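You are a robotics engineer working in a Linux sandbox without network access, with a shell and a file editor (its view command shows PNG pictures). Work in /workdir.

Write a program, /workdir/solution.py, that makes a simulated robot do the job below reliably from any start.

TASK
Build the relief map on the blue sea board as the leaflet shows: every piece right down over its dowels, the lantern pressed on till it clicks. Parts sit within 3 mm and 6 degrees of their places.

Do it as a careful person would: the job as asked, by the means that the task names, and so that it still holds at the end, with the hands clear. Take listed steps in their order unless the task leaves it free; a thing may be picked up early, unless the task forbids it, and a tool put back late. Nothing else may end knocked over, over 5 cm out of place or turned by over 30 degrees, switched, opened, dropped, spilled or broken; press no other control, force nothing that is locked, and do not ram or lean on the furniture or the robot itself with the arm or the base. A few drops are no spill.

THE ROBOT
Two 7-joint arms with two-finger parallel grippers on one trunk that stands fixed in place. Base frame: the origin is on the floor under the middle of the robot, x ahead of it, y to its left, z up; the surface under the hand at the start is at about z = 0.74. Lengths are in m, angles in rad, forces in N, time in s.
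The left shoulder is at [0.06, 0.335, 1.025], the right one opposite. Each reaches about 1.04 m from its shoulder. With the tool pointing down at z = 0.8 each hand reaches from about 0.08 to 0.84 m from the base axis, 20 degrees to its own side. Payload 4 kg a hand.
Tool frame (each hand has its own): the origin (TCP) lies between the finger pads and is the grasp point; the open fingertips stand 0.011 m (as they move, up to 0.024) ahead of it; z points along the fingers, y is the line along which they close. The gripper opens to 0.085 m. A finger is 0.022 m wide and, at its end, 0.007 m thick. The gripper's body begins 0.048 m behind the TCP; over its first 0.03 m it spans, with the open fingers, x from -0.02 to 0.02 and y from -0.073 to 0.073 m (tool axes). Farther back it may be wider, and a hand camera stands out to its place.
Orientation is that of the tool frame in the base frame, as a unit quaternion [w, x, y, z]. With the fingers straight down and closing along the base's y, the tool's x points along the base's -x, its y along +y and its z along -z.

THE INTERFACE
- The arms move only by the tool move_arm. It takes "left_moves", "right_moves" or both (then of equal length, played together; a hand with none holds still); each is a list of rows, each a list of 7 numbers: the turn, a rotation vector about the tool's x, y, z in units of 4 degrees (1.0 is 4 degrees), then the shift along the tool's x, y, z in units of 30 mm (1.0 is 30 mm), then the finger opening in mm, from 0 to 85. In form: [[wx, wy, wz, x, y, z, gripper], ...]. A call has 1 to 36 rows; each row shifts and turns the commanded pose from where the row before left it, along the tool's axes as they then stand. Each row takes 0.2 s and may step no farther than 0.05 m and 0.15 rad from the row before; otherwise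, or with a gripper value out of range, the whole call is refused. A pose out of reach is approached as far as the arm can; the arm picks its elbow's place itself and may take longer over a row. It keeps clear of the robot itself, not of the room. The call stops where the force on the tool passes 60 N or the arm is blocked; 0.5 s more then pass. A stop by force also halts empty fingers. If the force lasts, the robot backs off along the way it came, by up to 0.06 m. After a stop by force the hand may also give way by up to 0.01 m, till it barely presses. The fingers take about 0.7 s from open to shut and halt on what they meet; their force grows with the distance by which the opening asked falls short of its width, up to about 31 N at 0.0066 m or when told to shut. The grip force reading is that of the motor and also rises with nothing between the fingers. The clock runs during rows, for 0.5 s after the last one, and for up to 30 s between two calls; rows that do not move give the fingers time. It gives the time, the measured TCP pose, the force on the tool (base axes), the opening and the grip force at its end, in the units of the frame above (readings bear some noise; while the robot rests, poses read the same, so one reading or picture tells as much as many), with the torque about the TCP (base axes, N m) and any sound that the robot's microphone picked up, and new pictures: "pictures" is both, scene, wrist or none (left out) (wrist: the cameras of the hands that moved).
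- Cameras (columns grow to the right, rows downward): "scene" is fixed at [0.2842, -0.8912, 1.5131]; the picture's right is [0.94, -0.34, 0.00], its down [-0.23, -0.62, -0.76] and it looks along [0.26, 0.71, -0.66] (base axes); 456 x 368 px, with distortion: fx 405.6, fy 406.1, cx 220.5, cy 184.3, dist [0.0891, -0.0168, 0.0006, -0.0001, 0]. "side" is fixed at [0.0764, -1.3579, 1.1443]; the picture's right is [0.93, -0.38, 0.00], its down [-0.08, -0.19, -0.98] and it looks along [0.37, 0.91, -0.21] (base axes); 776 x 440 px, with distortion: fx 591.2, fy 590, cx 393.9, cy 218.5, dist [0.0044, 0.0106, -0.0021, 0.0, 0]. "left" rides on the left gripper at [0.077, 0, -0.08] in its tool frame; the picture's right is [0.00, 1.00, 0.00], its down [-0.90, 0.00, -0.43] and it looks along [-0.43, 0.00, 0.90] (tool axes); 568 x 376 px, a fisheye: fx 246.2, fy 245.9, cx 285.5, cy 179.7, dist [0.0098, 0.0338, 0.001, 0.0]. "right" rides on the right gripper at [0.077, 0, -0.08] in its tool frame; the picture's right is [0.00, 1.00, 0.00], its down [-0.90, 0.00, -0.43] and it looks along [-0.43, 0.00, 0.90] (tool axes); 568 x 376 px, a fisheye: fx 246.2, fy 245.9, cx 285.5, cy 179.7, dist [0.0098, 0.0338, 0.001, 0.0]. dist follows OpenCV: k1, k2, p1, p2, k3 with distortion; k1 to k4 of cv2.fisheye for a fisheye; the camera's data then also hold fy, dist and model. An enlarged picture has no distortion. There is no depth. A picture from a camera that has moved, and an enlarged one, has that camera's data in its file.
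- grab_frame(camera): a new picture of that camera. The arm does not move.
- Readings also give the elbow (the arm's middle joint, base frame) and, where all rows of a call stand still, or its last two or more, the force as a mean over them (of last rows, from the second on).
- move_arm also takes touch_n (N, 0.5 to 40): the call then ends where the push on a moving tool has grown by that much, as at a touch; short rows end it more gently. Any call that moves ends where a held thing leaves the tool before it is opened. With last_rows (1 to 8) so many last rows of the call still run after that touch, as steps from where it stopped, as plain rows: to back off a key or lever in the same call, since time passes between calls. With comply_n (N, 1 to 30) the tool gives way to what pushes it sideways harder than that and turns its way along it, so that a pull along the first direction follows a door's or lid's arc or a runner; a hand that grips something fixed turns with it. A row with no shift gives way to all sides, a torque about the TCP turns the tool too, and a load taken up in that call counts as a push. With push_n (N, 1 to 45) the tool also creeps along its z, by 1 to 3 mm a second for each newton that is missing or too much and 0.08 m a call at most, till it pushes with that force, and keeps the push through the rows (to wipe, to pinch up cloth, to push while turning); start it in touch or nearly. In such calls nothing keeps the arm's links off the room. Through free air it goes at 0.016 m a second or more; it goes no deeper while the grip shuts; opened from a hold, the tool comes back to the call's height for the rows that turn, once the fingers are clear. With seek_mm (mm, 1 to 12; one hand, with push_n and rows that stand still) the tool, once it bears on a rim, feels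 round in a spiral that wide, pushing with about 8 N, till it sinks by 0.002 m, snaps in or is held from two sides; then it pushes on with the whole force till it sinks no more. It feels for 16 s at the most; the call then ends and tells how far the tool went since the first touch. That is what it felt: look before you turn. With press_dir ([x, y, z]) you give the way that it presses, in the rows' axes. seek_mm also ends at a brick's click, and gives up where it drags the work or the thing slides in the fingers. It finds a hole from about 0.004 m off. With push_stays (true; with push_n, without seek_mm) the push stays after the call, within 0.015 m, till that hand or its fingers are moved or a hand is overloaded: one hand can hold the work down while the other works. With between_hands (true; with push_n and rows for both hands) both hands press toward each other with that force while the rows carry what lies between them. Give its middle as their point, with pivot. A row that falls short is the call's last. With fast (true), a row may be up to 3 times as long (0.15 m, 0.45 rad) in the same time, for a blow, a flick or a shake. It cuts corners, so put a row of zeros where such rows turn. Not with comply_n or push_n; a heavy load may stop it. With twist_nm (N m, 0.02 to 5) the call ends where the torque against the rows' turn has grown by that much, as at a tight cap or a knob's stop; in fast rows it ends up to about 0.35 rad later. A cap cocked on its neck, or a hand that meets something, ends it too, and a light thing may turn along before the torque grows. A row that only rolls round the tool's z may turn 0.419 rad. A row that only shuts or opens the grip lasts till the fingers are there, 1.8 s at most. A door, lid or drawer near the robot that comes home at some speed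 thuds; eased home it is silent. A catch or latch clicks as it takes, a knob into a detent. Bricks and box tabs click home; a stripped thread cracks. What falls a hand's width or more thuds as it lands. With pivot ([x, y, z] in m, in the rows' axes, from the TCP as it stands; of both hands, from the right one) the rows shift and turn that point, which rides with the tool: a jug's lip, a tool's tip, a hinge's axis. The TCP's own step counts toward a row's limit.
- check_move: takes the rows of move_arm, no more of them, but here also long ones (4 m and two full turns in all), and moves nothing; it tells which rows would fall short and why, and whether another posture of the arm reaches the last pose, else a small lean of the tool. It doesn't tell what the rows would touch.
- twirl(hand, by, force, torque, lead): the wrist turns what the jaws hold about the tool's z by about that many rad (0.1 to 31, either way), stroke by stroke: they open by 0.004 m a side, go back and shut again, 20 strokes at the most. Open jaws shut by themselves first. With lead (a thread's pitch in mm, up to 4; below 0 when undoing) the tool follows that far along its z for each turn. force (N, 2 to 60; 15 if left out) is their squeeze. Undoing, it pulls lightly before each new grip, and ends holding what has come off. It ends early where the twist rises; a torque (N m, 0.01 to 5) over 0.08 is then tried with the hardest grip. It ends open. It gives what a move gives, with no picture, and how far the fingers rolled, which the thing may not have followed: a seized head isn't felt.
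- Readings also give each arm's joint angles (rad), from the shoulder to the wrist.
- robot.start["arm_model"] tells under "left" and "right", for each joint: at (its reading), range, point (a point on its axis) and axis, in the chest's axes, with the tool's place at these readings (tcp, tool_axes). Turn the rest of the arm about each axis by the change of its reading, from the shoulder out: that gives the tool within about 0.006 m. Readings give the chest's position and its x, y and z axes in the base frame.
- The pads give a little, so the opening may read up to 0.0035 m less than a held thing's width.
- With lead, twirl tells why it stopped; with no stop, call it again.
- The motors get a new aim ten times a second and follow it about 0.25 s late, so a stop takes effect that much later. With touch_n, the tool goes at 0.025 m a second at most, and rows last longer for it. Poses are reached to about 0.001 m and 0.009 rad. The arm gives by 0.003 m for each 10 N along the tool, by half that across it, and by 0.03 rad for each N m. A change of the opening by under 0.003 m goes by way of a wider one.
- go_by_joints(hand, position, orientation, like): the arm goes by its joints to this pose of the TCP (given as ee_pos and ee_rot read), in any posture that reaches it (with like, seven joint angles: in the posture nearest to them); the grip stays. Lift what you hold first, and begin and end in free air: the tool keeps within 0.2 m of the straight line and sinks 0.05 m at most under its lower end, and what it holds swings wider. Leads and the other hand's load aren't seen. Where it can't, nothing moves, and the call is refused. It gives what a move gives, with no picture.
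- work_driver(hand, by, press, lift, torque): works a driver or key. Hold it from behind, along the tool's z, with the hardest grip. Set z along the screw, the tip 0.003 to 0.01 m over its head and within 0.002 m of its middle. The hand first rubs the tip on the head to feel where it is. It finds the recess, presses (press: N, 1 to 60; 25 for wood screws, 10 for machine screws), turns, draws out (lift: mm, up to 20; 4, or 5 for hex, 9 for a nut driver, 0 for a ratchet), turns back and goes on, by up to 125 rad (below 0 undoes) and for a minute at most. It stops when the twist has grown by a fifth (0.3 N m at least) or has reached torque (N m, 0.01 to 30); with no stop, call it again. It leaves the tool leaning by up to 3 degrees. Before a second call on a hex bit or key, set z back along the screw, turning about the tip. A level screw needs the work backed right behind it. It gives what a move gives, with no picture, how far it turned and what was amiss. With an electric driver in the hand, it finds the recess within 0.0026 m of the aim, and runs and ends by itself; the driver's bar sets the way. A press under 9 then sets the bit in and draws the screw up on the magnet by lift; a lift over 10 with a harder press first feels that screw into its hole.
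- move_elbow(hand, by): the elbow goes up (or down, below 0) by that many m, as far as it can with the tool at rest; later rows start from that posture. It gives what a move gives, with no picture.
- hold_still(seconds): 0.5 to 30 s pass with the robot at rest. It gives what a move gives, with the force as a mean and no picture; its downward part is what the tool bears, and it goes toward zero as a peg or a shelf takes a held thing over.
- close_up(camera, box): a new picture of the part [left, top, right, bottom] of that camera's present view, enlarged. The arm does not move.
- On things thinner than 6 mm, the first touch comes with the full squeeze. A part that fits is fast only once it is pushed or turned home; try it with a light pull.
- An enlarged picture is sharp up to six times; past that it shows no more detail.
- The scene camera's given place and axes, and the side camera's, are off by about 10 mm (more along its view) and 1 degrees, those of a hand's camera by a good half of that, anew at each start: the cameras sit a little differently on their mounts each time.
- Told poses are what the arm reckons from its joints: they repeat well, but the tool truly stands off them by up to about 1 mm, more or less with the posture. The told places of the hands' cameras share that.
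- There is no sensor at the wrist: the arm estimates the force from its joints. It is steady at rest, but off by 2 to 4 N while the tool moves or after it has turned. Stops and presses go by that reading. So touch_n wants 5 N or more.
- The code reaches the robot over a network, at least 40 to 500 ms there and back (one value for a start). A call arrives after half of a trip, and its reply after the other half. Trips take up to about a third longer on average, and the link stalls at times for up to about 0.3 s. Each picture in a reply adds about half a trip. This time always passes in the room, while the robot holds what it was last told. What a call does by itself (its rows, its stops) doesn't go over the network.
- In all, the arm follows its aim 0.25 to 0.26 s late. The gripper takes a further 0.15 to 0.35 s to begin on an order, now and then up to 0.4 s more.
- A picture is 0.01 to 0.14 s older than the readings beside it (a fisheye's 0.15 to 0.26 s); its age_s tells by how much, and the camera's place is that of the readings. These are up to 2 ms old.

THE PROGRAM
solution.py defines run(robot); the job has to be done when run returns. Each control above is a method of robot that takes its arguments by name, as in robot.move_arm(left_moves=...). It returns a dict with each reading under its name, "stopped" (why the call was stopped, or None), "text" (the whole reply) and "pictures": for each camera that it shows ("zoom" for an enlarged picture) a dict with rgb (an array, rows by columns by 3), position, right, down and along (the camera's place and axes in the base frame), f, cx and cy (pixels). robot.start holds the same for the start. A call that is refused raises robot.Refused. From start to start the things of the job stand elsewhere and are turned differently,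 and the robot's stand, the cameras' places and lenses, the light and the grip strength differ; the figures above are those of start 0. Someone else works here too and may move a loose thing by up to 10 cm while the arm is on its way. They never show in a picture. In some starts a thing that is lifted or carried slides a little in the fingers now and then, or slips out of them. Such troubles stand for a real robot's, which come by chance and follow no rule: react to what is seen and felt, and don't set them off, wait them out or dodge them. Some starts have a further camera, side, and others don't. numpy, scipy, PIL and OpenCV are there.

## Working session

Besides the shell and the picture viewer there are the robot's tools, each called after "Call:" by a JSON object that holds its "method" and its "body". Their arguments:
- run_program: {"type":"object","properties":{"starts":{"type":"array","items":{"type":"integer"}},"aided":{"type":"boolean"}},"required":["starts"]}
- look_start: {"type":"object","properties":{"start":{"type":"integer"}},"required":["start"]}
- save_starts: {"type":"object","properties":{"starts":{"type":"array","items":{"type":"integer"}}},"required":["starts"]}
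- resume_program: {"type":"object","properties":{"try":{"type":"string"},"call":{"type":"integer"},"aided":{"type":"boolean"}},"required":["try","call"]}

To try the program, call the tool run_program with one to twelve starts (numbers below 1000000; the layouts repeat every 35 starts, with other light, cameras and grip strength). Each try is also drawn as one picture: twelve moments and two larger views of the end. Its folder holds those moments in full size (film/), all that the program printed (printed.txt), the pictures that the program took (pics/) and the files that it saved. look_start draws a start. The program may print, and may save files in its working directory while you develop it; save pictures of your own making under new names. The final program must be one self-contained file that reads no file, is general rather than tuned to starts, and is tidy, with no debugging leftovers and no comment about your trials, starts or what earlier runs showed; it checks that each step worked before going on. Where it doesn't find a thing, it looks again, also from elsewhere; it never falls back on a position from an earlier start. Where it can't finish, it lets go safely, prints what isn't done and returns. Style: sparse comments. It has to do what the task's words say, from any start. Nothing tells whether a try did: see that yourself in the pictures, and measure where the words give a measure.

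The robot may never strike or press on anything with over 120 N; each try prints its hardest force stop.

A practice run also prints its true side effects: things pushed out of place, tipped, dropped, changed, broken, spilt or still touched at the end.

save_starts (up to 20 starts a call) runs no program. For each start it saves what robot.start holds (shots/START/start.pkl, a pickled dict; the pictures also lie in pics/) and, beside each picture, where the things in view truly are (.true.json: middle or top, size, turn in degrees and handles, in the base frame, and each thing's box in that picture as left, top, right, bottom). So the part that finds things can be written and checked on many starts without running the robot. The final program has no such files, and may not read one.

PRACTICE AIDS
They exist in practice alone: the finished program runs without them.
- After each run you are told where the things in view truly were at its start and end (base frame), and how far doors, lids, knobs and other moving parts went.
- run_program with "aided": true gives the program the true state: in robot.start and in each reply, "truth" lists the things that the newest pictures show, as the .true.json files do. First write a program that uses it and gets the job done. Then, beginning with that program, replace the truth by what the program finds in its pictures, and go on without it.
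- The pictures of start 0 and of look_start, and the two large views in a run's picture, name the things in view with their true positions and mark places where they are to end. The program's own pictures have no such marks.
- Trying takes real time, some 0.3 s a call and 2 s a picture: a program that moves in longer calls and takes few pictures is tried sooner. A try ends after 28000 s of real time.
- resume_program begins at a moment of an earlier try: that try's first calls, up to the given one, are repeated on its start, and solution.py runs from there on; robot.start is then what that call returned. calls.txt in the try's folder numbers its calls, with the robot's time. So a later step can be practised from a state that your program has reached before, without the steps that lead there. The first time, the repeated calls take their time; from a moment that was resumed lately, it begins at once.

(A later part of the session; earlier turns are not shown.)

```bash
cd /workdir/dev; cat src/d_views.py src/e_arm.py
```

```text
# ---------------------------------------------------------------- pictures

SIGHT_STEPS = np.r_[1.0:12:1.5, 12:60:3, 60:330:6] * MM


def camera_pose(picture):
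    axes = np.stack([picture[key] for key in ("right", "down", "along")], 1)
    return frame(picture["position"], Rotation.from_matrix(axes).as_matrix())


def to_pixels(lens, points):
    x, y, z = np.moveaxis(points, -1, 0)
    if lens.get("model") == "fisheye":
        aside = np.hypot(x, y) + 1e-12
        angle = np.arctan2(aside, z)
        scale = angle * np.polyval(np.r_[lens["dist"][::-1], 1], angle ** 2) / aside
    else:
        scale = 1 / np.maximum(z, 1e-4)
    return np.stack([lens["cx"] + lens["f"] * x * scale, lens["cy"] + lens.get("fy", lens["f"]) * y * scale], -1)


def hidden(points, eye, blockers):
    """Which points the (body, pose) pairs hide from the eye."""
    toward, result = unit(eye - points), np.zeros(len(points), bool)
    for body, pose in blockers:
        offset = apply(pose, body.middle) - points
        along = np.clip((offset * toward).sum(1), 0, norm(eye - points, axis=1))
        near = np.flatnonzero((norm(offset - along[:, None] * toward, axis=1) < body.radius) & ~result)
        if len(near):
            start, way = apply(inv(pose), points[near]), toward[near] @ pose[:3, :3]
            result[near] = body.contains(start[:, None] + SIGHT_STEPS[:, None] * way[:, None]).any(1)
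    return result


class View:
    """A picture with its camera's pose, as corrected by mount. A hand's picture also has the tool's pose and boxes."""

    def __init__(self, picture, mount=np.eye(4), tool=np.eye(4), boxes=np.zeros((0, 2, 3))):
        self.lens, self.tool, self.boxes = picture, tool, boxes
        self.image = np.asarray(picture["rgb"], np.float32)
        self.size = np.array(self.image.shape[1::-1])
        self.told = camera_pose(picture)
        self.pose = self.told @ mount
        steps = self.image[::4, 3:] - self.image[::4, :-3]
        self.grain = 1.0 + 1.5 * np.median(norm(steps, axis=2))

    @property
    def eye(self):
        return self.pose[:3, 3]

    def relief(self):
        """For eight directions, how clearly an edge runs across each at or beside a pixel."""
        smooth = cv2.GaussianBlur(self.image, (0, 0), 0.7)
        dx, dy = (cv2.Sobel(smooth, -1, *order, scale=0.4) for order in ((1, 0), (0, 1)))
        xx, xy, yy = (dx * dx).sum(2), (dx * dy).sum(2), (dy * dy).sum(2)
        ways = circle(np.arange(8) * np.pi / 8).astype(np.float32)
        slopes = np.sqrt(np.abs([c * c * xx + 2 * c * s * xy + s * s * yy for c, s, _ in ways]))
        clear = np.maximum(slopes - np.roll(slopes, 4, 0) - np.float32(0.5 * self.grain), 0)
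        blur = 1 + (self.lens["f"] > 300) + (self.lens["f"] > 600)
        return np.stack([cv2.GaussianBlur(cv2.dilate(c / (c + 2 * self.grain), np.ones((2 * blur + 1,) * 2)), (0, 0), blur)
                         for c in clear])

    def project(self, points):
        return to_pixels(self.lens, apply(inv(self.pose), points))

    def inside(self, pixels, border=3):
        return ((pixels > border) & (pixels < self.size - 1 - border)).all(-1)

    def sample(self, pixels, image=None):
        pixels = pixels.astype(np.float32)
        return cv2.remap(self.image if image is None else image, pixels[..., 0], pixels[..., 1], cv2.INTER_LINEAR,
                         borderMode=cv2.BORDER_REPLICATE)

    def pixel_size(self, point):
        return norm(point - self.eye) / self.lens["f"]

    def covered(self, points, blockers):
        """Which points lie behind the hand or the blockers."""
        start, eye = apply(inv(self.tool), points)[:, None, None], apply(inv(self.tool), self.eye)
        crossings = np.sort((self.boxes - start) / (eye - start + 1e-12), axis=2)
        result = (np.maximum(crossings[:, :, 0].max(2), 0) < np.minimum(crossings[:, :, 1].min(2), 1)).any(1)
        result[~result] = hidden(points[~result], self.eye, blockers)
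        return result

    def trace(self, body, pose, blockers=()):
        """The body's edge points that can be seen, with the edges' normals in the picture."""
        points, tangents, out, shows = body.edges(apply(inv(pose), self.eye))
        beside = apply(pose, (points + 0.4 * MM * out)[shows])
        points, tangents = apply(pose, points[shows]), tangents[shows] @ pose[:3, :3].T
        pixels = self.project(points)
        keep = self.inside(pixels)
        keep[keep] = ~self.covered(beside[keep], [(body, pose), *blockers])
        along = unit(self.project(points[keep] + 1e-4 * tangents[keep]) - pixels[keep])
        return points[keep], along[:, ::-1] * [-1, 1]

    def edges_near(self, pixels, normals, reach):
        """The offset and the strength of the likeliest edge along each normal."""
        steps = np.arange(-round(2 * reach) - 3, round(2 * reach) + 4) / 2
        line = pixels[:, None] + steps[:, None] * normals[:, None]
        colour = sum(self.sample(line + side * (normals[:, ::-1] * [1, -1])[:, None]) for side in (-0.8, 0, 0.8)) / 3
        slope = norm(colour[:, :-4] + colour[:, 1:-3] - colour[:, 3:-1] - colour[:, 4:], axis=2) / 2
        before, here, after = slope[:, :-2], slope[:, 1:-1], slope[:, 2:]
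        rank = ((here >= before) & (here > after)) * np.sqrt(here) * np.exp(-0.5 * (steps[3:-3] / reach) ** 2)
        best = np.arange(len(pixels)), rank.argmax(1)
        bend = np.minimum(before[best] - 2 * here[best] + after[best], -1e-6)
        offset = steps[3:-3][best[1]] + np.clip(0.25 * (before[best] - after[best]) / bend, -0.5, 0.5)
        return offset, np.where(rank[best] > 0, here[best], 0)


@dataclass
class Match:
    pose: np.ndarray
    share: float  # of the edge points in view, the part that lies on an edge of the picture
    count: int

    def shows(self, kind):
        return self.share > (0.86 if kind.flat else 0.72) and self.count >= 20


def fit(views, body, pose, play, reaches, blockers=(), pivot=None):
    """Moves a body onto the edges in the views. play is how far it is likely to be off, as a twist about pivot."""
    pivot = level(pose[:3, 3], yaw_of(pose)) if pivot is None else pivot
    carried, x, prior = inv(pivot) @ pose, np.zeros(6), np.asarray(play, float) ** -2
    share, count = 0.0, 0
    for reach in reaches:
        now, found = pivot @ twist(x), []
        for view in views:
            points, normals = view.trace(body, now @ carried, blockers)
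            if len(points):
                pixels, size = view.project(points), view.pixel_size(points.mean(0))
                span = np.clip(reach / size, 1.5, 40)
                offset, strength = view.edges_near(pixels, normals, span)
                found.append((view, apply(inv(now), points), normals, (pixels * normals).sum(1) + offset,
                              np.clip(strength / view.grain - 1, 0, 4) / 4, max(span / 5, 0.4), max(0.4 * MM / size, 0.8)))
        if not found:
            return Match(pose, 0.0, 0)
        for _ in range(4):
            now, normal, slope, hits = pivot @ twist(x), np.diag(prior), prior * x, []
            for view, local, normals, target, weight, scale, tolerance in found:
                probes = apply(now, local)[:, None] + np.r_[np.zeros((1, 3)), 1e-5 * pivot[:3, :3].T]
                across = (view.project(probes) * normals[:, None]).sum(2)
                miss, rate = across[:, 0] - target, (across[:, 1:] - across[:, :1]) / 1e-5
                jacobian = np.c_[rate, np.cross(local @ twist(x)[:3, :3].T, rate)]
                trust = weight / (scale ** 2 + miss ** 2)
                normal = normal + jacobian.T @ (jacobian * trust[:, None])
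                slope = slope + jacobian.T @ (trust * miss)
                hits.append((abs(miss) < tolerance) & (weight > 0))
            x = x - np.linalg.solve(normal, slope)
        share, count = np.concatenate(hits).mean(), sum(map(len, hits))
    return Match(pivot @ twist(x) @ carried, share, count)
# ---------------------------------------------------------------- arms

UPPER_ARM, FOREARM, HAND_LENGTH = 0.4208, 0.3143, 0.3095
WIDE_OPEN = 85 * MM
HOUSING = np.array([  # boxes in the tool frame, mirrored in y: knuckles, base, plug, camera, module, wrist
    [[-20, 0, -95], [20, 73, -50]], [[-40, 0, -150], [40, 42, -66]], [[-62, 0, -118], [-30, 20, -75]],
    [[30, 0, -120], [100, 18, -70]], [[25, 0, -170], [90, 48, -130]], [[-47, 0, -360], [47, 47, -150]]]) * MM


def hand_axes(yaw, lean):
    """Fingers down with the camera toward -x, leant so that the wrist goes toward +x, then turned by yaw."""
    return Rotation.from_euler("yz", [lean, yaw]).as_matrix() @ np.diag([-1.0, 1, -1])


def fingertip(opening):
    """How far the fingertips stand ahead of the tool's origin."""
    return np.sqrt(0.0575 ** 2 - (opening / 2 - 0.0055) ** 2) - 0.033


def finger_boxes(opening):
    boxes = np.array([[[-11, 0, -38], [11, 8, 0]], [[-13, 0, -60], [13, 15, -19]], [[-13, 0, -60], [13, 23, -33]],
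                      [[-20, -6, -75], [20, 31, -44]]]) * MM
    return boxes + [0, opening / 2, fingertip(opening)]


def lowest(boxes, pose):
    """The height of the lowest corner of each box and its mirror image."""
    up = pose[2, :3] * [1, -np.sign(pose[2, 1]), 1]
    return pose[2, 3] + (boxes * up).min(1).sum(1)


def gap(boxes, pose, points):
    """The least distance, up to 50 mm, from the points to the boxes or their mirror images."""
    local = (points - pose[:3, 3]) @ pose[:3, :3]
    local[:, 1] = abs(local[:, 1])
    local = local[((local > boxes[:, 0].min(0) - 0.05) & (local < boxes[:, 1].max(0) + 0.05)).all(1), None]
    beyond = np.maximum(np.maximum(boxes[:, 0] - local, local - boxes[:, 1]), 0)
    return np.sqrt((beyond ** 2).sum(2).min(initial=0.05 ** 2))


def wrist_of(pose):
    return pose[:3, 3] - HAND_LENGTH * pose[:3, 2]


class Arm:
    """One arm. Rows add to the pose last asked for, which is kept as aim."""

    def __init__(self, robot, name):
        self.robot, self.name, self.side = robot, name, SIDE[name]
        self.reply = start = robot.start
        joints = np.array(start["arm_model"][name]["point"])
        self.shoulder = np.array(start["chest position"]) + joints[1] @ np.array(start["chest axes"])
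        self.aim, self.opening = self.pose, WIDE_OPEN
        self.lens = start["pictures"][name]
        self.camera = inv(self.pose) @ camera_pose(self.lens)
        self.mount = np.eye(4)

    def reading(self, key):
        return np.array(self.reply[f"{self.name}_{key}"])

    @property
    def pose(self):
        return frame(self.reading("ee_pos"), Rotation.from_quat(np.roll(self.reading("ee_rot"), -1)).as_matrix())

    @property
    def width(self):
        return float(self.reading("grip_width"))

    def wind(self, pose):
        """How far the hand is turned from the way that the arm points, and that way."""
        way = np.arctan2(*(wrist_of(pose) - self.shoulder)[1::-1])
        yaw = np.arctan2(-pose[0, 1], pose[1, 1])
        return (self.side * (yaw - way) + 0.35) % (2 * np.pi) - 0.35, way

    def slack(self, pose):
        """Roughly how far the pose lies within the arm's reach; below zero it doesn't."""
        wrist = wrist_of(pose)
        span = norm(wrist - self.shoulder)
        if not 0.3 < span < 0.724:
            return min(span - 0.3, 0.724 - span)
        out = (wrist - self.shoulder) / span
        ahead = (UPPER_ARM ** 2 - FOREARM ** 2 + span ** 2) / (2 * span)
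        forearm = (span - ahead) * out - np.sqrt(UPPER_ARM ** 2 - ahead ** 2) * unit(UP - out[2] * out)
        bend = np.arccos(np.clip(forearm @ pose[:3, 2] / FOREARM, -1, 1))
        wind = self.wind(pose)[0]
        return min(span - 0.3, 0.724 - span, wrist[0] - 0.24, 0.2 * (bend - 0.33), 0.2 * (1.97 - bend),
                   0.15 * (wind + 0.05), 0.15 * (5.55 - wind))

    def between(self, first, last, step=0.04):
        """Poses up to the last one, a row apart. The wrist keeps to a straight line and within its turning range."""
        yaws = [way + self.side * wind for wind, way in (self.wind(first), self.wind(last))]
        tilts = [level((0, 0, 0), -yaw)[:3, :3] @ pose[:3, :3] for yaw, pose in zip(yaws, (first, last))]
        tip = Rotation.from_matrix(tilts[1] @ tilts[0].T).as_rotvec()
        turn = abs(yaws[1] - yaws[0]) + norm(tip)
        swing = HAND_LENGTH * (norm(tip) + abs(yaws[1] - yaws[0]) * max(norm(t[:2, 2]) for t in tilts))
        count = int(np.ceil(max((norm(wrist_of(last) - wrist_of(first)) + swing) / step, turn / 0.14, 1e-6)))
        poses = []
        for s in np.arange(1, count + 1) / count:
            axes = level((0, 0, 0), yaws[0] + s * (yaws[1] - yaws[0]))[:3, :3] @ twist(np.r_[0, 0, 0, s * tip])[:3, :3] @ tilts[0]
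            origin = (1 - s) * wrist_of(first) + s * wrist_of(last) + HAND_LENGTH * axes[:, 2]
            poses.append(frame([*origin[:2], (1 - s) * first[2, 3] + s * last[2, 3]], axes))
        return poses

    def rows(self, poses):
        steps = [untwist(inv(a) @ b) for a, b in zip([self.aim] + poses, poses)]
        return [[float(v) for v in (*s[3:] / (4 * DEG), *s[:3] / (30 * MM), self.opening / MM)] for s in steps]

    def play(self, poses, **options):
        """Runs one row to each pose. Tells why it stopped, or None."""
        for first in range(0, len(poses), 36):
            chunk = poses[first:first + 36]
            self.reply = self.robot.move_arm(**{f"{self.name}_moves": self.rows(chunk)}, **options)
            self.aim = chunk[-1]
            if self.reply["stopped"] or norm(self.pose[:3, 3] - self.aim[:3, 3]) > 4 * MM:
                self.aim = self.pose
                return self.reply["stopped"] or "fell short"
        return None

    def go(self, *stations, step=0.04, rest=1, **options):
        """Moves through the stations, with a pause at each so that no corner is cut."""
        poses = []
        for station in stations:
            poses += self.between(poses[-1] if poses else self.aim, station, step) + [station]
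        return self.play(poses[:-1] + poses[-1:] * rest, **options)

    def grip(self, opening):
        self.opening = float(np.clip(opening, 0, WIDE_OPEN))
        return self.play([self.aim] * 3)

    def can(self, stations):
        """Whether the robot itself finds a way through the stations in reach."""
        poses = []
        for station in stations:
            way = self.between(poses[-1] if poses else self.aim, station)
            poses += way[4:-1:5] + way[-1:]
        try:
            return "fall short" not in self.robot.check_move(**{f"{self.name}_moves": self.rows(poses[:36])})["text"]
        except self.robot.Refused:
            return True

    def look(self, points=None):
        """A new picture: the whole fisheye view, or an enlarged part of it that holds the points."""
        if points is None:
            picture = self.robot.grab_frame(camera=self.name)["pictures"][self.name]
        else:
            size = np.array(self.lens["rgb"].shape[1::-1]) - 1
            pixels = to_pixels(self.lens, apply(inv(self.pose @ self.camera @ self.mount), points))
            low, high = np.maximum(pixels.min(0), [110, 0]), np.minimum(pixels.max(0), size - [110, 0])
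            half = np.clip((high - low).max() / 2 + 8, 55, 150)
            middle = np.clip((low + high) / 2, half, size - half)
            box_ = [int(v) for v in (*(middle - half), *(middle + half))]
            picture = self.robot.close_up(camera=self.name, box=box_)["pictures"]["zoom"]
        return self.view(picture, self.width)

    def view(self, picture, width):
        boxes = np.r_[finger_boxes(width), HOUSING[1:2]] + [[-2 * MM], [2 * MM]]
        boxes = np.r_[boxes, np.sort(boxes * [1, -1, 1], axis=1)]
        return View(picture, self.mount, camera_pose(picture) @ inv(self.camera), boxes)
```

```bash
cd /workdir/dev; cat src/f_plan.py src/g_find.py
```

```text
# ---------------------------------------------------------------- planning

LEANS = np.array([-30, -15, 0, 10, 20, 30, 40, 50, 60]) * DEG
TIP_HEIGHT = 2.5 * MM  # of the fingertips over what a part stands on
TABLE_NEAR, TABLE_FAR, TABLE_HALF_WIDTH = 0.25, 0.39, 0.61  # the last two count from the board's middle


@dataclass(eq=False)
class Part:
    kind: Kind
    pose: np.ndarray = None  # where it was last seen
    lost: bool = True
    placed: bool = False

    @property
    def middle(self):
        return apply(self.pose, self.kind.body.middle)


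class Bench:
    """Where the board and the parts were last seen."""

    def __init__(self, board):
        self.board, self.parts = board, [Part(kind) for kind, _ in LEAFLET_ORDER]
        self.leaflets = [board @ level((x, 0.14, -BOARD_THICKNESS)) for x in (-0.15, 0.15)]  # till it has been seen
        self.table = board[2, 3] - BOARD_THICKNESS
        x, y = board[:2, 3]
        self.bounds = np.array([[TABLE_NEAR, y - TABLE_HALF_WIDTH], [x + TABLE_FAR, y + TABLE_HALF_WIDTH]])
        wall = grid([x + TABLE_FAR + 0.02], spread(-0.9, 0.9, 0.025), self.table + spread(0, 0.5, 0.025))
        beyond = grid(spread(0.2, 1.1, 0.025), y + np.array([-0.75, -0.7, 0.7, 0.75]), self.table + spread(0, 0.08, 0.02))
        self.room = np.r_[wall, beyond]

    def things(self, but=None, loose=True):
        fixed = [(BOARD, self.board)] + [(LEAFLET, pose) for pose in self.leaflets]
        return fixed + [(p.kind.body, p.pose) for p in self.parts if p is not but and not p.lost and (loose or p.placed)]

    def points(self, but=None):
        return np.concatenate([self.room] + [apply(pose, body.skin) for body, pose in self.things(but)])

    def on_table(self, points, margin=0.0):
        return ((points[..., :2] > self.bounds[0] + margin) & (points[..., :2] < self.bounds[1] - margin)).all(-1)


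@dataclass
class Grasp:
    turn: float
    lean: float
    tool: np.ndarray  # in the part's frame
    width: float
    rough: bool  # askew or lengthwise: good only for bringing the part nearer


@functools.lru_cache(None)
def grasps(kind):
    """Every way to hold a part of this kind."""
    if kind.round:
        turns = [(turn, False) for turn in np.arange(24) * np.pi / 12]
    else:
        turns = [(kind.skew + flip + off * DEG, off != 0) for flip in (0, np.pi) for off in (0, -20, 20, -32, 32, -45, 45, 90)]
    result = []
    for (turn, rough), lean in itertools.product(turns, LEANS):
        axes = hand_axes(turn, lean)
        rise = TIP_HEIGHT + kind.depth * MM * np.cos(lean) + 11 * MM * abs(np.sin(lean))
        pad = np.array([kind.grip[0] * MM, 0, max(kind.grip[1] * MM, rise)])
        skin = (kind.body.skin - pad) @ axes
        across = skin[(abs(skin[:, 0]) < 12 * MM) & (skin[:, 2] < kind.depth * MM), 1]
        width = 2 * kind.body.high[0] if kind.round else np.ptp(across)
        if width < WIDE_OPEN - 6 * MM:
            centre = 0 if kind.round else (across.max() + across.min()) / 2
            origin = pad + axes @ [0, centre, kind.depth * MM - fingertip(width)]
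            result.append(Grasp(turn, lean, frame(origin, axes), width, rough))
    return result


@dataclass
class Stance:
    """A grasp at one pose of the part, with the opening that there is room for."""
    arm: Arm
    grasp: Grasp
    pose: np.ndarray
    opening: float
    cost: float

    @property
    def tool(self):
        return self.pose @ self.grasp.tool


def room_for(tool, opening, points):
    """How near the hand comes to anything but the surface under its fingertips."""
    fingers = finger_boxes(opening)
    tips = lowest(fingers[:1], tool)[0]
    if lowest(HOUSING, tool).min() < tips + 8 * MM:
        return 0.0
    points = points[points[:, 2] > tips - 1.5 * MM]
    return min(gap(fingers, tool, points), gap(HOUSING, tool, points) - 3 * MM)


def stance(arm, grasp, pose, points, rise, margins):
    """Rates a grasp at a pose from which the hand must be able to go straight up by rise."""
    tool = pose @ grasp.tool
    if abs(tool[2, 1]) > 0.35 or tool[2, 2] > -0.45:
        return None
    slack = min(arm.slack(tool), arm.slack(shifted(tool, rise * UP)))
    if slack < 0:
        return None
    near = points[norm(points - wrist_of(tool) / 2 - tool[:3, 3] / 2, axis=1) < 0.25]
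    best = None
    for extra, penalty in margins:
        opening = min(grasp.width + extra, WIDE_OPEN)
        room = room_for(tool, opening, near)
        cost = penalty + 3 * max(0, 1 - room / (10 * MM)) ** 2 + 1.5 * max(0, 1 - slack / 0.04) ** 2
        if room > 1.5 * MM and (best is None or cost < best.cost):
            best = Stance(arm, grasp, pose, opening, cost)
        if room > 8 * MM:
            break
    return best


def stances(arms, kind, pose, points, rise=0.03, taking=True, rough=False, only=lambda arm, grasp: True):
    margins = [(18 * MM, 0), (12 * MM, 0.3), (7 * MM, 1.2)] if taking else [(12 * MM, 0), (7 * MM, 0.3)]
    found = [stance(arm, grasp, pose, points, rise, margins) for arm in arms for grasp in grasps(kind)
             if (rough or not grasp.rough) and only(arm, grasp)]
    return [s for s in found if s]


def pairings(kind, picks, puts):
    """(cost, pick, put) for the stances that have the arm and the hold in common, best first."""
    found = []
    for pick, put in itertools.product(picks, puts):
        a, b = pick.grasp, put.grasp
        if pick.arm is put.arm and a.lean == b.lean and (kind.round or abs(wrap((a.turn - b.turn) * kind.symmetry)) < 0.01):
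            winding = abs(pick.arm.wind(pick.tool)[0] - pick.arm.wind(put.tool)[0]) if kind.round else 0
            style = ((a.lean - 17 * DEG) / (30 * DEG)) ** 2 + 0.1 * winding
            askew = 3 + 5 * abs(np.sin(2 * (a.turn - kind.skew))) if a.rough else 0
            found.append((pick.cost + put.cost + style + askew, pick, put))
    return sorted(found, key=lambda plan: plan[0])


def free_poses(bench, part):
    """Upright poses on the table with room around them: for each turn, the nearest to a few handy spots."""
    cell, kind = 5 * MM, part.kind
    free = np.ones(np.ceil(np.diff(bench.bounds, axis=0)[0] / cell).astype(int) + 1, np.uint8)
    points = bench.points(part)
    free[tuple(((points[bench.on_table(points), :2] - bench.bounds[0]) / cell).round().astype(int).T)] = 0
    free[[0, -1]] = free[:, [0, -1]] = 0
    distance = cv2.distanceTransform(free, cv2.DIST_L2, 5) * cell
    spots = grid(*(spread(a + 0.05, b - 0.05, 0.015) for a, b in bench.bounds.T), [bench.table])
    handy = np.array([(0.38, 0), (0.5, 0.36), (0.5, -0.32), part.pose[:2, 3]])
    for yaw in np.arange(1 if kind.round else 12 // kind.symmetry) * np.pi / 6:
        outline = apply(level((0, 0, 0), yaw), kind.body.skin[::3])
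        cells = ((spots[:, None, :2] + outline[:, :2] - bench.bounds[0]) / cell).round().astype(int)
        room = distance[tuple(np.clip(cells, 0, np.array(free.shape) - 1).T)].min(0)
        for spot in handy:
            price = norm(spots[:, :2] - spot, axis=1) + 4 * np.maximum(0.055 - room, 0) + 9 * (room < 0.018)
            if price.min() < 1:
                yield level(spots[price.argmin()], yaw)


def plans(bench, arms, part, goal, rise):
    """(cost, pick, put) for bringing the part to the goal, or else to a spot from which it can be brought there."""
    kind, points = part.kind, bench.points(part)
    puts = stances(arms, kind, goal, points, rise, taking=False) if goal is not None else []
    picks = stances(arms, kind, part.pose, points, rough=True)
    found = pairings(kind, [s for s in picks if not s.grasp.rough], puts)
    if picks and not (found and found[0][0] < 4.5):
        holds = [{(s.arm, s.grasp.lean) for s in group} for group in (picks, puts)]
        for pose in free_poses(bench, part):
            there = stances(arms, kind, pose, points, rough=any(s.grasp.rough for s in picks),
                            only=lambda arm, grasp: (arm, grasp.lean) in holds[0] | holds[1])
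            first = pairings(kind, picks, there)
            second = pairings(kind, [s for s in there if not s.grasp.rough], puts) if goal is not None else [(0,)]
            if first and second:
                cost, pick, put = first[0]
                found.append((cost + second[0][0] + 3 + norm(pose[:3, 3] - part.pose[:3, 3]), pick, put))
    return sorted(found, key=lambda plan: plan[0])


def drawn_in(arm, pose):
    """The pose, moved toward the shoulder as far as it takes to come within reach."""
    out = wrist_of(pose) - arm.shoulder
    excess = norm(out[:2]) - np.sqrt(max(0.712 ** 2 - out[2] ** 2, 0.1))
    return shifted(pose, -max(excess, 0) * unit(out * [1, 1, 0]))


def route(arm, start, goal, points, load=None):
    """The stations of a low, clear way from start to goal. load is a held part's (body, pose in the tool frame)."""
    hand = np.r_[finger_boxes(max(arm.width, arm.opening if load is None else 0)), HOUSING]

    def room(pose):
        near = points[norm(points - pose[:3, 3] + 0.12 * pose[:3, 2], axis=1) < 0.3]
        if load is None:
            return gap(hand, pose, near)
        return min(gap(hand, pose, near), gap(np.array([[load[0].low, load[0].high]]), pose @ load[1], near))

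    def clear(a, b):
        need = min(15 * MM, 0.8 * room(a), 0.8 * room(b)) if a[2, 3] != b[2, 3] else 15 * MM
        return all(room(p) >= need and arm.slack(p) > -0.008 for p in arm.between(a, b, 0.025))

    low, top = sorted((start[2, 3], goal[2, 3]))
    for height in np.r_[top, spread(low, low + 0.3, 0.03)]:
        if height < top:
            continue
        ends = [drawn_in(arm, shifted(pose, (height - pose[2, 3]) * UP)) if height > pose[2, 3] else pose for pose in (start, goal)]
        ends[0][2, 3] = ends[1][2, 3] = height
        half = arm.between(*ends)
        half = half[len(half) // 2]
        for back in (0, 0.08, 0.16):
            stations = [start, ends[0]] + [shifted(half, (-back, 0, 0))] * (back > 0) + [ends[1], goal]
            stations = [b for a, b in zip([None] + stations, stations) if a is None or not np.allclose(a, b)]
            if all(clear(a, b) for a, b in zip(stations, stations[1:])):
                return stations[1:] or [goal]
    return None
# ---------------------------------------------------------------- finding things

ON_TABLE = [5 * MM, 5 * MM, 0.3 * MM, 1e-3, 1e-3, 0.1]


def plan_view(view, bounds, height, cell, blockers=()):
    """The picture laid onto a level plane: the cells' places, their colours, and which of them can be seen."""
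    coarse = grid(*(np.arange(low, high, 6 * cell) for low, high in bounds.T), [height])
    sight = unit(coarse - view.eye)
    seen = view.inside(view.project(coarse)) & (sight[:, 2] < -0.5) & (sight @ view.pose[:3, 2] > 0.5)
    covered = seen.copy()
    covered[seen] = view.covered(coarse[seen], blockers)
    shape = len(np.unique(coarse[:, 0])), -1
    seen = seen.reshape(shape) & (cv2.dilate(covered.reshape(shape).astype(np.uint8), np.ones((3, 3))) == 0)
    spans = [np.flatnonzero(seen.any(axis)) if seen.any() else [0] for axis in (1, 0)]
    ticks = [low + (np.arange(6 * span[0], 6 * span[-1] + 6) - 2.5) * cell for low, span in zip(bounds[0], spans)]
    places = grid(*ticks, [height]).reshape(len(ticks[0]), -1, 3)
    seen = seen[spans[0][0]:spans[0][-1] + 1, spans[1][0]:spans[1][-1] + 1].repeat(6, 0).repeat(6, 1)
    pixels = view.project(places)
    return places, view.sample(pixels), seen & view.inside(pixels)


def blobs(mask, close=1):
    mask = cv2.morphologyEx(mask.astype(np.uint8), cv2.MORPH_OPEN, np.ones((2, 2), np.uint8))
    mask = cv2.morphologyEx(mask, cv2.MORPH_CLOSE, cv2.getStructuringElement(cv2.MORPH_ELLIPSE, (close, close)))
    count, labels, stats, _ = cv2.connectedComponentsWithStats(mask)
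    return [np.nonzero(labels == k) for k in np.argsort(-stats[1:, 4])[:40] + 1 if stats[k, 4] >= 8]


def extent(points):
    """Middle, length, width and heading of the least rectangle round the points."""
    middle, size, angle = cv2.minAreaRect((points[:, :2] / MM).astype(np.float32))
    return np.r_[np.array(middle) * MM, points[0, 2]], max(size) * MM, min(size) * MM, (angle + 90 * (size[1] > size[0])) * DEG


def sight_board(view, height, blockers=lambda pose: ()):
    """The middle of the largest patch of blue, and the board's match if that patch is the whole board."""
    places, colours, seen = plan_view(view, np.array([[0.2, -0.7], [1.05, 0.7]]), height, 3 * MM)
    blue = np.log((colours[..., 2] + 4) / (colours[..., 0] + 4))
    found = blobs(seen & (blue > min(np.percentile(blue[seen], 30), 0) + 0.65), 3) if seen.any() else []
    if not found or len(found[0][0]) < 500:
        return None, None
    middle, _, _, heading = extent(places[found[0]])
    poses = [level(middle, heading + turn) for turn in (0, np.pi)]
    best = max((fit([view], BOARD, pose, [0.02] * 3 + [0.03, 0.03, 0.1], np.array([16, 8, 5, 3, 2, 1]) * MM, blockers(pose))
                for pose in poses), key=lambda match: match.share)
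    return middle, best if best.share > 0.7 and best.count > 150 else None


def calibrate(sightings):
    """The board's pose and each camera's true seat, from (arm, told camera pose, board in the camera frame)."""
    arms = list(dict.fromkeys(arm for arm, _, _ in sightings))
    first = sightings[0][1] @ sightings[0][2]

    def unpack(x):
        return level(first[:3, 3] + x[:3], yaw_of(first) + x[3]), dict(zip(arms, map(twist, x[4:].reshape(-1, 6))))

    def misses(x):
        board, mounts = unpack(x)
        views = [untwist(inv(board) @ told @ mounts[arm] @ seen) for arm, told, seen in sightings]
        return np.r_[(np.array(views) / np.repeat([0.4 * MM, 0.002], 3)).ravel(), x[4:] / np.tile(np.repeat([0.006, 0.012], 3), len(arms))]

    result = least_squares(misses, np.zeros(4 + 6 * len(arms)), loss="soft_l1", f_scale=2, x_scale=1e-3)
    return (*unpack(result.x), np.sqrt(np.mean(result.fun ** 2)))


def scan(view, body, poses, radius):
    """Each pose shifted level to where its edges suit the picture best, as (score, pose), best first."""
    shifts = grid(*[spread(-radius, radius, max(1.5 * MM, radius / 12))] * 2, [0])
    found = []
    for pose in poses:
        points, normals = view.trace(body, pose)
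        if len(points) > 15:
            points, normals = (a[::1 + len(points) // 100] for a in (points, normals))
            moves = view.project(points.mean(0) + shifts) - view.project(points.mean(0))
            at = np.clip((view.project(points)[:, None] + moves).round().astype(int), 0, view.size - 1)
            direction = np.round(np.arctan2(normals[:, 1], normals[:, 0]) * 8 / np.pi).astype(int) % 8
            scores = view.relief[direction[:, None], at[..., 1], at[..., 0]].mean(0)
            found.append((scores.max(), shifted(pose, shifts[scores.argmax()])))
    return sorted(found, key=lambda entry: -entry[0])


def sight_leaflet(view, board):
    """The best match for the leaflet on its stand behind the board."""
    poses = [board @ level((x, 0.175, -BOARD_THICKNESS), turn * DEG) for x in np.arange(-4, 5) * 0.025 for turn in (-6, -3, 0, 3, 6)]
    matches = [fit([view], LEAFLET, pose, [0.01, 0.01, 1e-3, 1e-3, 1e-3, 0.05], np.array([6, 4, 2]) * MM)
               for _, pose in scan(view, LEAFLET, poses, 0.02)[:4]]
    return max(matches, key=lambda match: match.share, default=None)


def patches(view, bench):
    """(tint, middle, length, heading) of everything in view that stands out from the table."""
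    fixed = bench.things(loose=False)
    places, colours, seen = plan_view(view, bench.bounds, bench.table + 10 * MM, 1.5 * MM, fixed)
    seen &= bench.on_table(places)
    if seen.sum() < 500:
        return []
    red, green, blue = np.moveaxis(np.log(colours + 4), -1, 0)
    tint = np.stack([red - green, blue - green, green], -1)
    tint -= np.median(tint[seen], 0)
    plain = seen & (np.hypot(tint[..., 0], tint[..., 1]) < 0.12)
    light = np.clip(128 + 100 * np.where(plain, tint[..., 2], 0), 0, 255).astype(np.uint8)
    light = cv2.resize(cv2.medianBlur(np.ascontiguousarray(light[::4, ::4]), 17), light.shape[::-1])
    tint[..., 2] -= (light - 128.0) / 100
    sharpness = cv2.morphologyEx(green, cv2.MORPH_GRADIENT, np.ones((3, 3)))
    labels = np.zeros(seen.shape, int)
    labels[seen] = (((tint[seen][:, None] - np.array(list(TINTS.values()))) / [0.12, 0.14, 0.4]) ** 2).sum(2).argmin(1)
    found = []
    for label, name in list(enumerate(TINTS))[1:]:
        for blob in blobs(labels == label, 5):
            middle, length, width, heading = extent(places[blob])
            if length > 5 * MM and (sharpness[blob].max() > 0.22 if name == "shade" else len(blob[0]) > 40):
                found.append((name, middle, length, heading))
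    return found


def identify(view, bench, kind, patch, rests):
    """The best match of a kind of part, lying in one of the given ways, at a patch."""
    _, middle, length, heading = patch
    sight = (middle - view.eye) / (view.eye[2] - middle[2])
    fixed, matches = bench.things(loose=False), []
    for rest in rests:
        skin = apply(rest, kind.body.skin)
        centre, size = (skin.min(0) + skin.max(0)) / 2, np.ptp(skin, axis=0)
        smear = size[2] * norm(sight[:2])
        plain = "shade" in kind.tints
        if length > 1.25 * size[:2].max() + smear + 0.012 or not plain and length < 0.4 * size[:2].max():
            continue
        whole = not plain and length > 0.8 * size[0] > 2 * smear
        if kind.round and tilt_of(rest) < 0.1:
            turns = [0]
        elif whole:
            turns = [heading + flip + off * DEG for flip in (0, np.pi)[:3 - max(kind.symmetry, 1)] for off in (-6, -3, 0, 3, 6)]
        else:
            turns = spread(0, 2 * np.pi / max(kind.symmetry, 1), min(0.008 / size[0], 0.2))[:-1]
        above = middle + sight * (middle[2] - bench.table - centre[2])
        poses = [level((*above[:2], bench.table), turn) @ shifted(rest, -centre * [1, 1, 0]) for turn in turns]
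        radius = 0.006 + 0.5 * smear + (0 if whole else 0.5 * max(size[0] - length, 0))
        ranked = scan(view, kind.body, poses, radius)
        flipped = [entry for entry in ranked if entry[1][:3, 0] @ ranked[0][1][:3, 0] < 0]
        for score, pose in ranked[:1] + flipped[:1]:
            if score > 0.25:
                matches.append(fit([view], kind.body, pose, ON_TABLE, np.array([3, 1.5, 1]) * MM, fixed))
    return max(matches, key=lambda match: match.share, default=None)


def refresh(view, bench, rests=lambda part: [np.eye(4)], but=None):
    """Brings the loose parts up to date with a view. Gives those seen, and the patches that nothing explains."""
    seen, doubted = [], []
    loose = [part for part in bench.parts if not part.placed and part is not but]
    for part in loose:
        if not part.lost and view.inside(view.project(part.middle), -40):
            others = bench.things(part)
            match = fit([view], part.kind.body, part.pose, ON_TABLE, np.array([2.5, 1.2, 0.8]) * MM, others)
            in_full = view.inside(view.project(apply(part.pose, part.kind.body.skin))).mean() > 0.6
            if match.shows(part.kind):
                seen.append(part)
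                part.pose = match.pose if in_full else part.pose
            elif in_full and match.count > 30 and match.share < 0.65:
                doubted.append(part)

    def unexplained(patch):
        beside = patch[1] + grid(*[(-7 * MM, 0, 7 * MM)] * 2, [-9 * MM])
        there = [(p.kind.body, p.pose) for p in loose if not p.lost and p not in doubted]
        return not hidden(beside, view.eye, there).any()

    left = sorted(patches(view, bench), key=lambda patch: (patch[0] == "shade", -patch[2]))
    for patch in filter(unexplained, left):
        away = {p: 0.13 if p.lost else norm(p.middle - patch[1]) for p in loose if p not in seen and patch[0] in p.kind.tints}
        tried = {}
        for part in sorted(away, key=lambda p: away[p] - 0.1 * (p in doubted)):
            if away[part] < 0.16 and part.kind not in tried:
                tried[part.kind] = part, identify(view, bench, part.kind, patch, rests(part))
        good = [(part, match) for part, match in tried.values() if match and match.shows(part.kind)]
        if good:
            part, match = max(good, key=lambda entry: entry[1].share)
            if all(norm(match.pose[:2, 3] - other.pose[:2, 3]) > 0.015 for other in seen):
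                part.pose, part.lost = match.pose, False
                seen.append(part)
                doubted = [p for p in doubted if p is not part]
    for part in doubted:
        part.lost = True
    return seen, list(filter(unexplained, left))


def viewpoints(bench, arms, point, distance, slant=0.0, wind=None, lean=None):
    """(arm, tool pose) for looking at a point, best first; slant is the wanted angle off the plumb line."""
    found = []
    for arm, yaw, tip, gaze in itertools.product(arms, np.arange(16) * np.pi / 8, LEANS[1:-1], np.array([0, 10, 20]) * DEG):
        axes = hand_axes(yaw, tip)
        tool = frame(point - axes @ (arm.camera[:3, 3] + distance * np.array([-np.sin(gaze), 0, np.cos(gaze)])), axes)
        if arm.slack(tool) > 0.012:
            turn = arm.wind(tool)[0] - (arm.wind(arm.aim)[0] if wind is None else wind)
            cost = 2 * abs(abs(tip - gaze) - slant) if lean is None else 2 * abs(tip - lean)
            cost += 2.5 * abs(gaze - 10 * DEG) + (0.12 if wind is None else 1) * abs(turn) + norm(tool[:3, 3] - arm.aim[:3, 3])
            found.append((cost, arm, tool))
    points, hand = bench.points(), np.r_[finger_boxes(WIDE_OPEN), HOUSING]
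    for _, arm, tool in sorted(found, key=lambda entry: entry[0]):
        blocked = hidden(point[None], (tool @ arm.camera)[:3, 3], [(LEAFLET, pose) for pose in bench.leaflets])[0]
        if not blocked and gap(hand, tool, points) > 0.025:
            yield arm, tool
```

```bash
cd /workdir/dev; cat src/h_job.py; cat x_log.py x1.py mock.py build.py; ls; ls src
```

```text
# ---------------------------------------------------------------- the job

def around(point, size):
    return point + grid(*[(-size, 0, size)] * 2, [0])


class Job:
    def __init__(self, robot):
        self.robot = robot
        self.arms = [Arm(robot, name) for name in HANDS]
        self.bench = None

    # -- moving about

    def park(self, arm):
        rest = frame((0.36, 0.56 * arm.side, self.bench.table + 0.27), hand_axes(arm.side * 1.6, 0))
        if norm(arm.aim[:3, 3] - rest[:3, 3]) > 0.02:
            self.travel(arm, rest, alone=False)

    def travel(self, arm, goal, part=None, held=None, alone=True):
        if alone:
            self.park(next(other for other in self.arms if other is not arm))
        load = None if part is None else (part.kind.body, held)
        stations = route(arm, arm.aim, goal, self.bench.points(part), load)
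        if stations is None:
            raise Setback("no clear way")
        stopped = arm.go(*stations, rest=2)
        if stopped:
            raise Setback(f"stopped on the way: {stopped}")

    def look_at(self, point, distance, arms=None, size=0.25, **wishes):
        """A view of the place from the best viewpoint that can be reached; without a size, the whole fisheye view."""
        for arm, tool in itertools.islice(viewpoints(self.bench, arms or self.arms, point, distance, **wishes), 6):
            try:
                arm.opening = WIDE_OPEN
                self.travel(arm, tool)
                return arm.look(around(point, size) if size else None)
            except Setback as trouble:
                print("looking from elsewhere:", trouble)
        raise Setback("no viewpoint")

    # -- finding things

    def find_board(self):
        start, height = self.robot.start, 0.76
        views = [arm.view(start["pictures"][arm.name], arm.width) for arm in self.arms] + [View(start["pictures"]["scene"])]
        for view in views:
            middle, match = sight_board(view, height)
            if match:
                self.bench = Bench(level((*match.pose[:2, 3], height), yaw_of(match.pose)))
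                return
        raise Setback("no board")

    def survey(self):
        bench, sightings, shots = self.bench, [], []
        x, y = bench.board[:2, 3]
        for arm in self.arms:
            for wind, lean in ((0.3, 0), (1.8, 10), (3.2, 40), (4.4, 10)):
                view = self.look_at(bench.board[:3, 3], 0.27, [arm], 0.17, wind=wind, lean=lean * DEG)
                match = sight_board(view, bench.board[2, 3])[1]
                if match:
                    sightings.append((arm, view.told, inv(view.pose) @ match.pose))
            view = self.look_at(apply(bench.board, np.array([0, 0.11, 0.03])), 0.32, [arm], None, wind=3.2, lean=50 * DEG)
            shots.append((arm, view))
            for point in ((0.76, y + arm.side * 0.39), (0.46, y + arm.side * 0.39), (0.42, y + arm.side * 0.06)):
                shots.append((arm, self.look_at(np.r_[point, bench.table], 0.42, [arm])))
        board, mounts, miss = calibrate(sightings)
        print("calibration", len(sightings), miss)
        self.bench = bench = Bench(board)
        for arm, view in shots:
            arm.mount = mounts[arm]
            view.pose = view.told @ arm.mount
        matches = [sight_leaflet(view, board) for _, view in shots[::4]]
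        print("leaflet", [(untwist(inv(board) @ m.pose).round(3), m.share, m.count) for m in matches])
        bench.leaflets = [max(matches, key=lambda m: m.share).pose]
        for k, (_, view) in enumerate(shots):
            if k % 4:
                refresh(view, bench)
        print("missing", [p.kind.name for p in bench.parts if p.lost])
import pickle, time
np.set_printoptions(precision=2, suppress=True, linewidth=200)
LOG = dict(views=[], calls=[])
T0 = time.time()
_look, _play = Arm.look, Arm.play
def look(self, points=None):
    v = _look(self, points)
    pic = dict(v.lens); pic['rgb'] = cv2.imencode('.png', pic['rgb'])[1]
    j = LOG.get('job'); b = j and j.bench
    state = b and dict(board=b.board, leaflets=b.leaflets, parts=[(p.kind.name, p.pose, p.lost, p.placed) for p in b.parts])
    LOG['views'].append(dict(pic=pic, arm=self.name, width=self.width, mount=self.mount, camera=self.camera, state=state, tag=LOG.get('tag'), ncall=len(LOG['calls']), t=self.reply['t']))
    return v
def play(self, poses, **o):
    r = _play(self, poses, **o)
    LOG['calls'].append(dict(arm=self.name, n=len(poses), goal=poses[-1], pose=self.pose, o=o, r=r, text=self.reply['text'], tag=LOG.get('tag'), opening=self.opening, real=time.time() - T0, t=self.reply['t']))
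    return r
Arm.look, Arm.play = look, play
def dump():
    j = LOG.pop('job', None)
    if j and j.bench: LOG['end'] = dict(board=j.bench.board, leaflets=j.bench.leaflets, mounts={a.name: a.mount for a in j.arms}, parts=[(p.kind.name, p.pose, p.lost, p.placed) for p in j.bench.parts])
    pickle.dump(LOG, open('log.pkl', 'wb'))
    print('real %.0f s, cpu %.0f s, %d calls, %d views' % (time.time() - T0, time.process_time(), len(LOG['calls']), len(LOG['views'])))
def run(robot):
    job = LOG['job'] = Job(robot)
    try:
        job.find_board(); job.survey()
    finally:
        dump()
from sol import *
import pickle, sys
class Robot:
    class Refused(Exception): pass
    def __init__(s,i):
        s.start=pickle.load(open('../shots/%d/start.pkl'%i,'rb')); s.r=dict(s.start); s.P={h:Arm(s,h).pose for h in HANDS}; s.n=0
    def move_arm(s,**k):
        for h in HANDS:
            for r in k.get(h+'_moves',[]):
                assert norm(r[:3])*4*DEG<=.15 and norm(r[3:6])*.03<=.05,r
                s.P[h]=s.P[h]@twist(np.r_[np.array(r[3:6])*.03,np.array(r[:3])*4*DEG]); s.n+=1
            s.r[h+'_ee_pos']=s.P[h][:3,3]; s.r[h+'_ee_rot']=np.roll(Rotation.from_matrix(s.P[h][:3,:3]).as_quat(),1)
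        return dict(s.r)
if __name__=='__main__':
  for i in (0,10,22,26):
    r=Robot(i); j=Job(r); j.find_board()
    def look(a,p=None):
        t=a.pose; print(a.name[0],t[:3,3].round(2),'w%.1f l%.0f'%(a.wind(t)[0],np.arcsin(t[2,0])/DEG),r.n,end=' | '); return View(r.start['pictures'][a.name])
    Arm.look=look
    try: j.survey()
    except Exception as e: print('EXC',repr(e))
    print()
import glob, sys, os
here = os.path.dirname(os.path.abspath(__file__))
mods = sorted(glob.glob(here + '/src/[a-y]_*.py'))
text = '\n\n\n'.join(open(m).read().strip('\n') for m in mods) + '\n'
open(here + '/sol.py', 'w').write(text)
for extra in sys.argv[1:]:
    if extra != 'final': text += '\n\n' + open(extra).read()
if len(sys.argv) > 1: open(here + '/../solution.py', 'w').write(text)
print(len(text.splitlines()), 'lines')
ba.py
ba0.npy
ba0.py
ba_zoom.npy
base.py
board6.pkl
boards.pkl
build.py
col.py
eng.py
grip.py
leaf.py
leaflets.pkl
mock.py
mont.py
outl.pkl
outl.py
outl2.py
ov.py
ov2.py
parts0.pkl
prof.py
rect.py
sol.py
src
t1.py
t2.py
t3.py
t4.py
t5.py
t6.py
t7.py
t8.py
t9.py
x1.py
x_log.py
a_head.py
b_solids.py
c_parts.py
d_views.py
e_arm.py
f_plan.py
g_find.py
h_job.py
```

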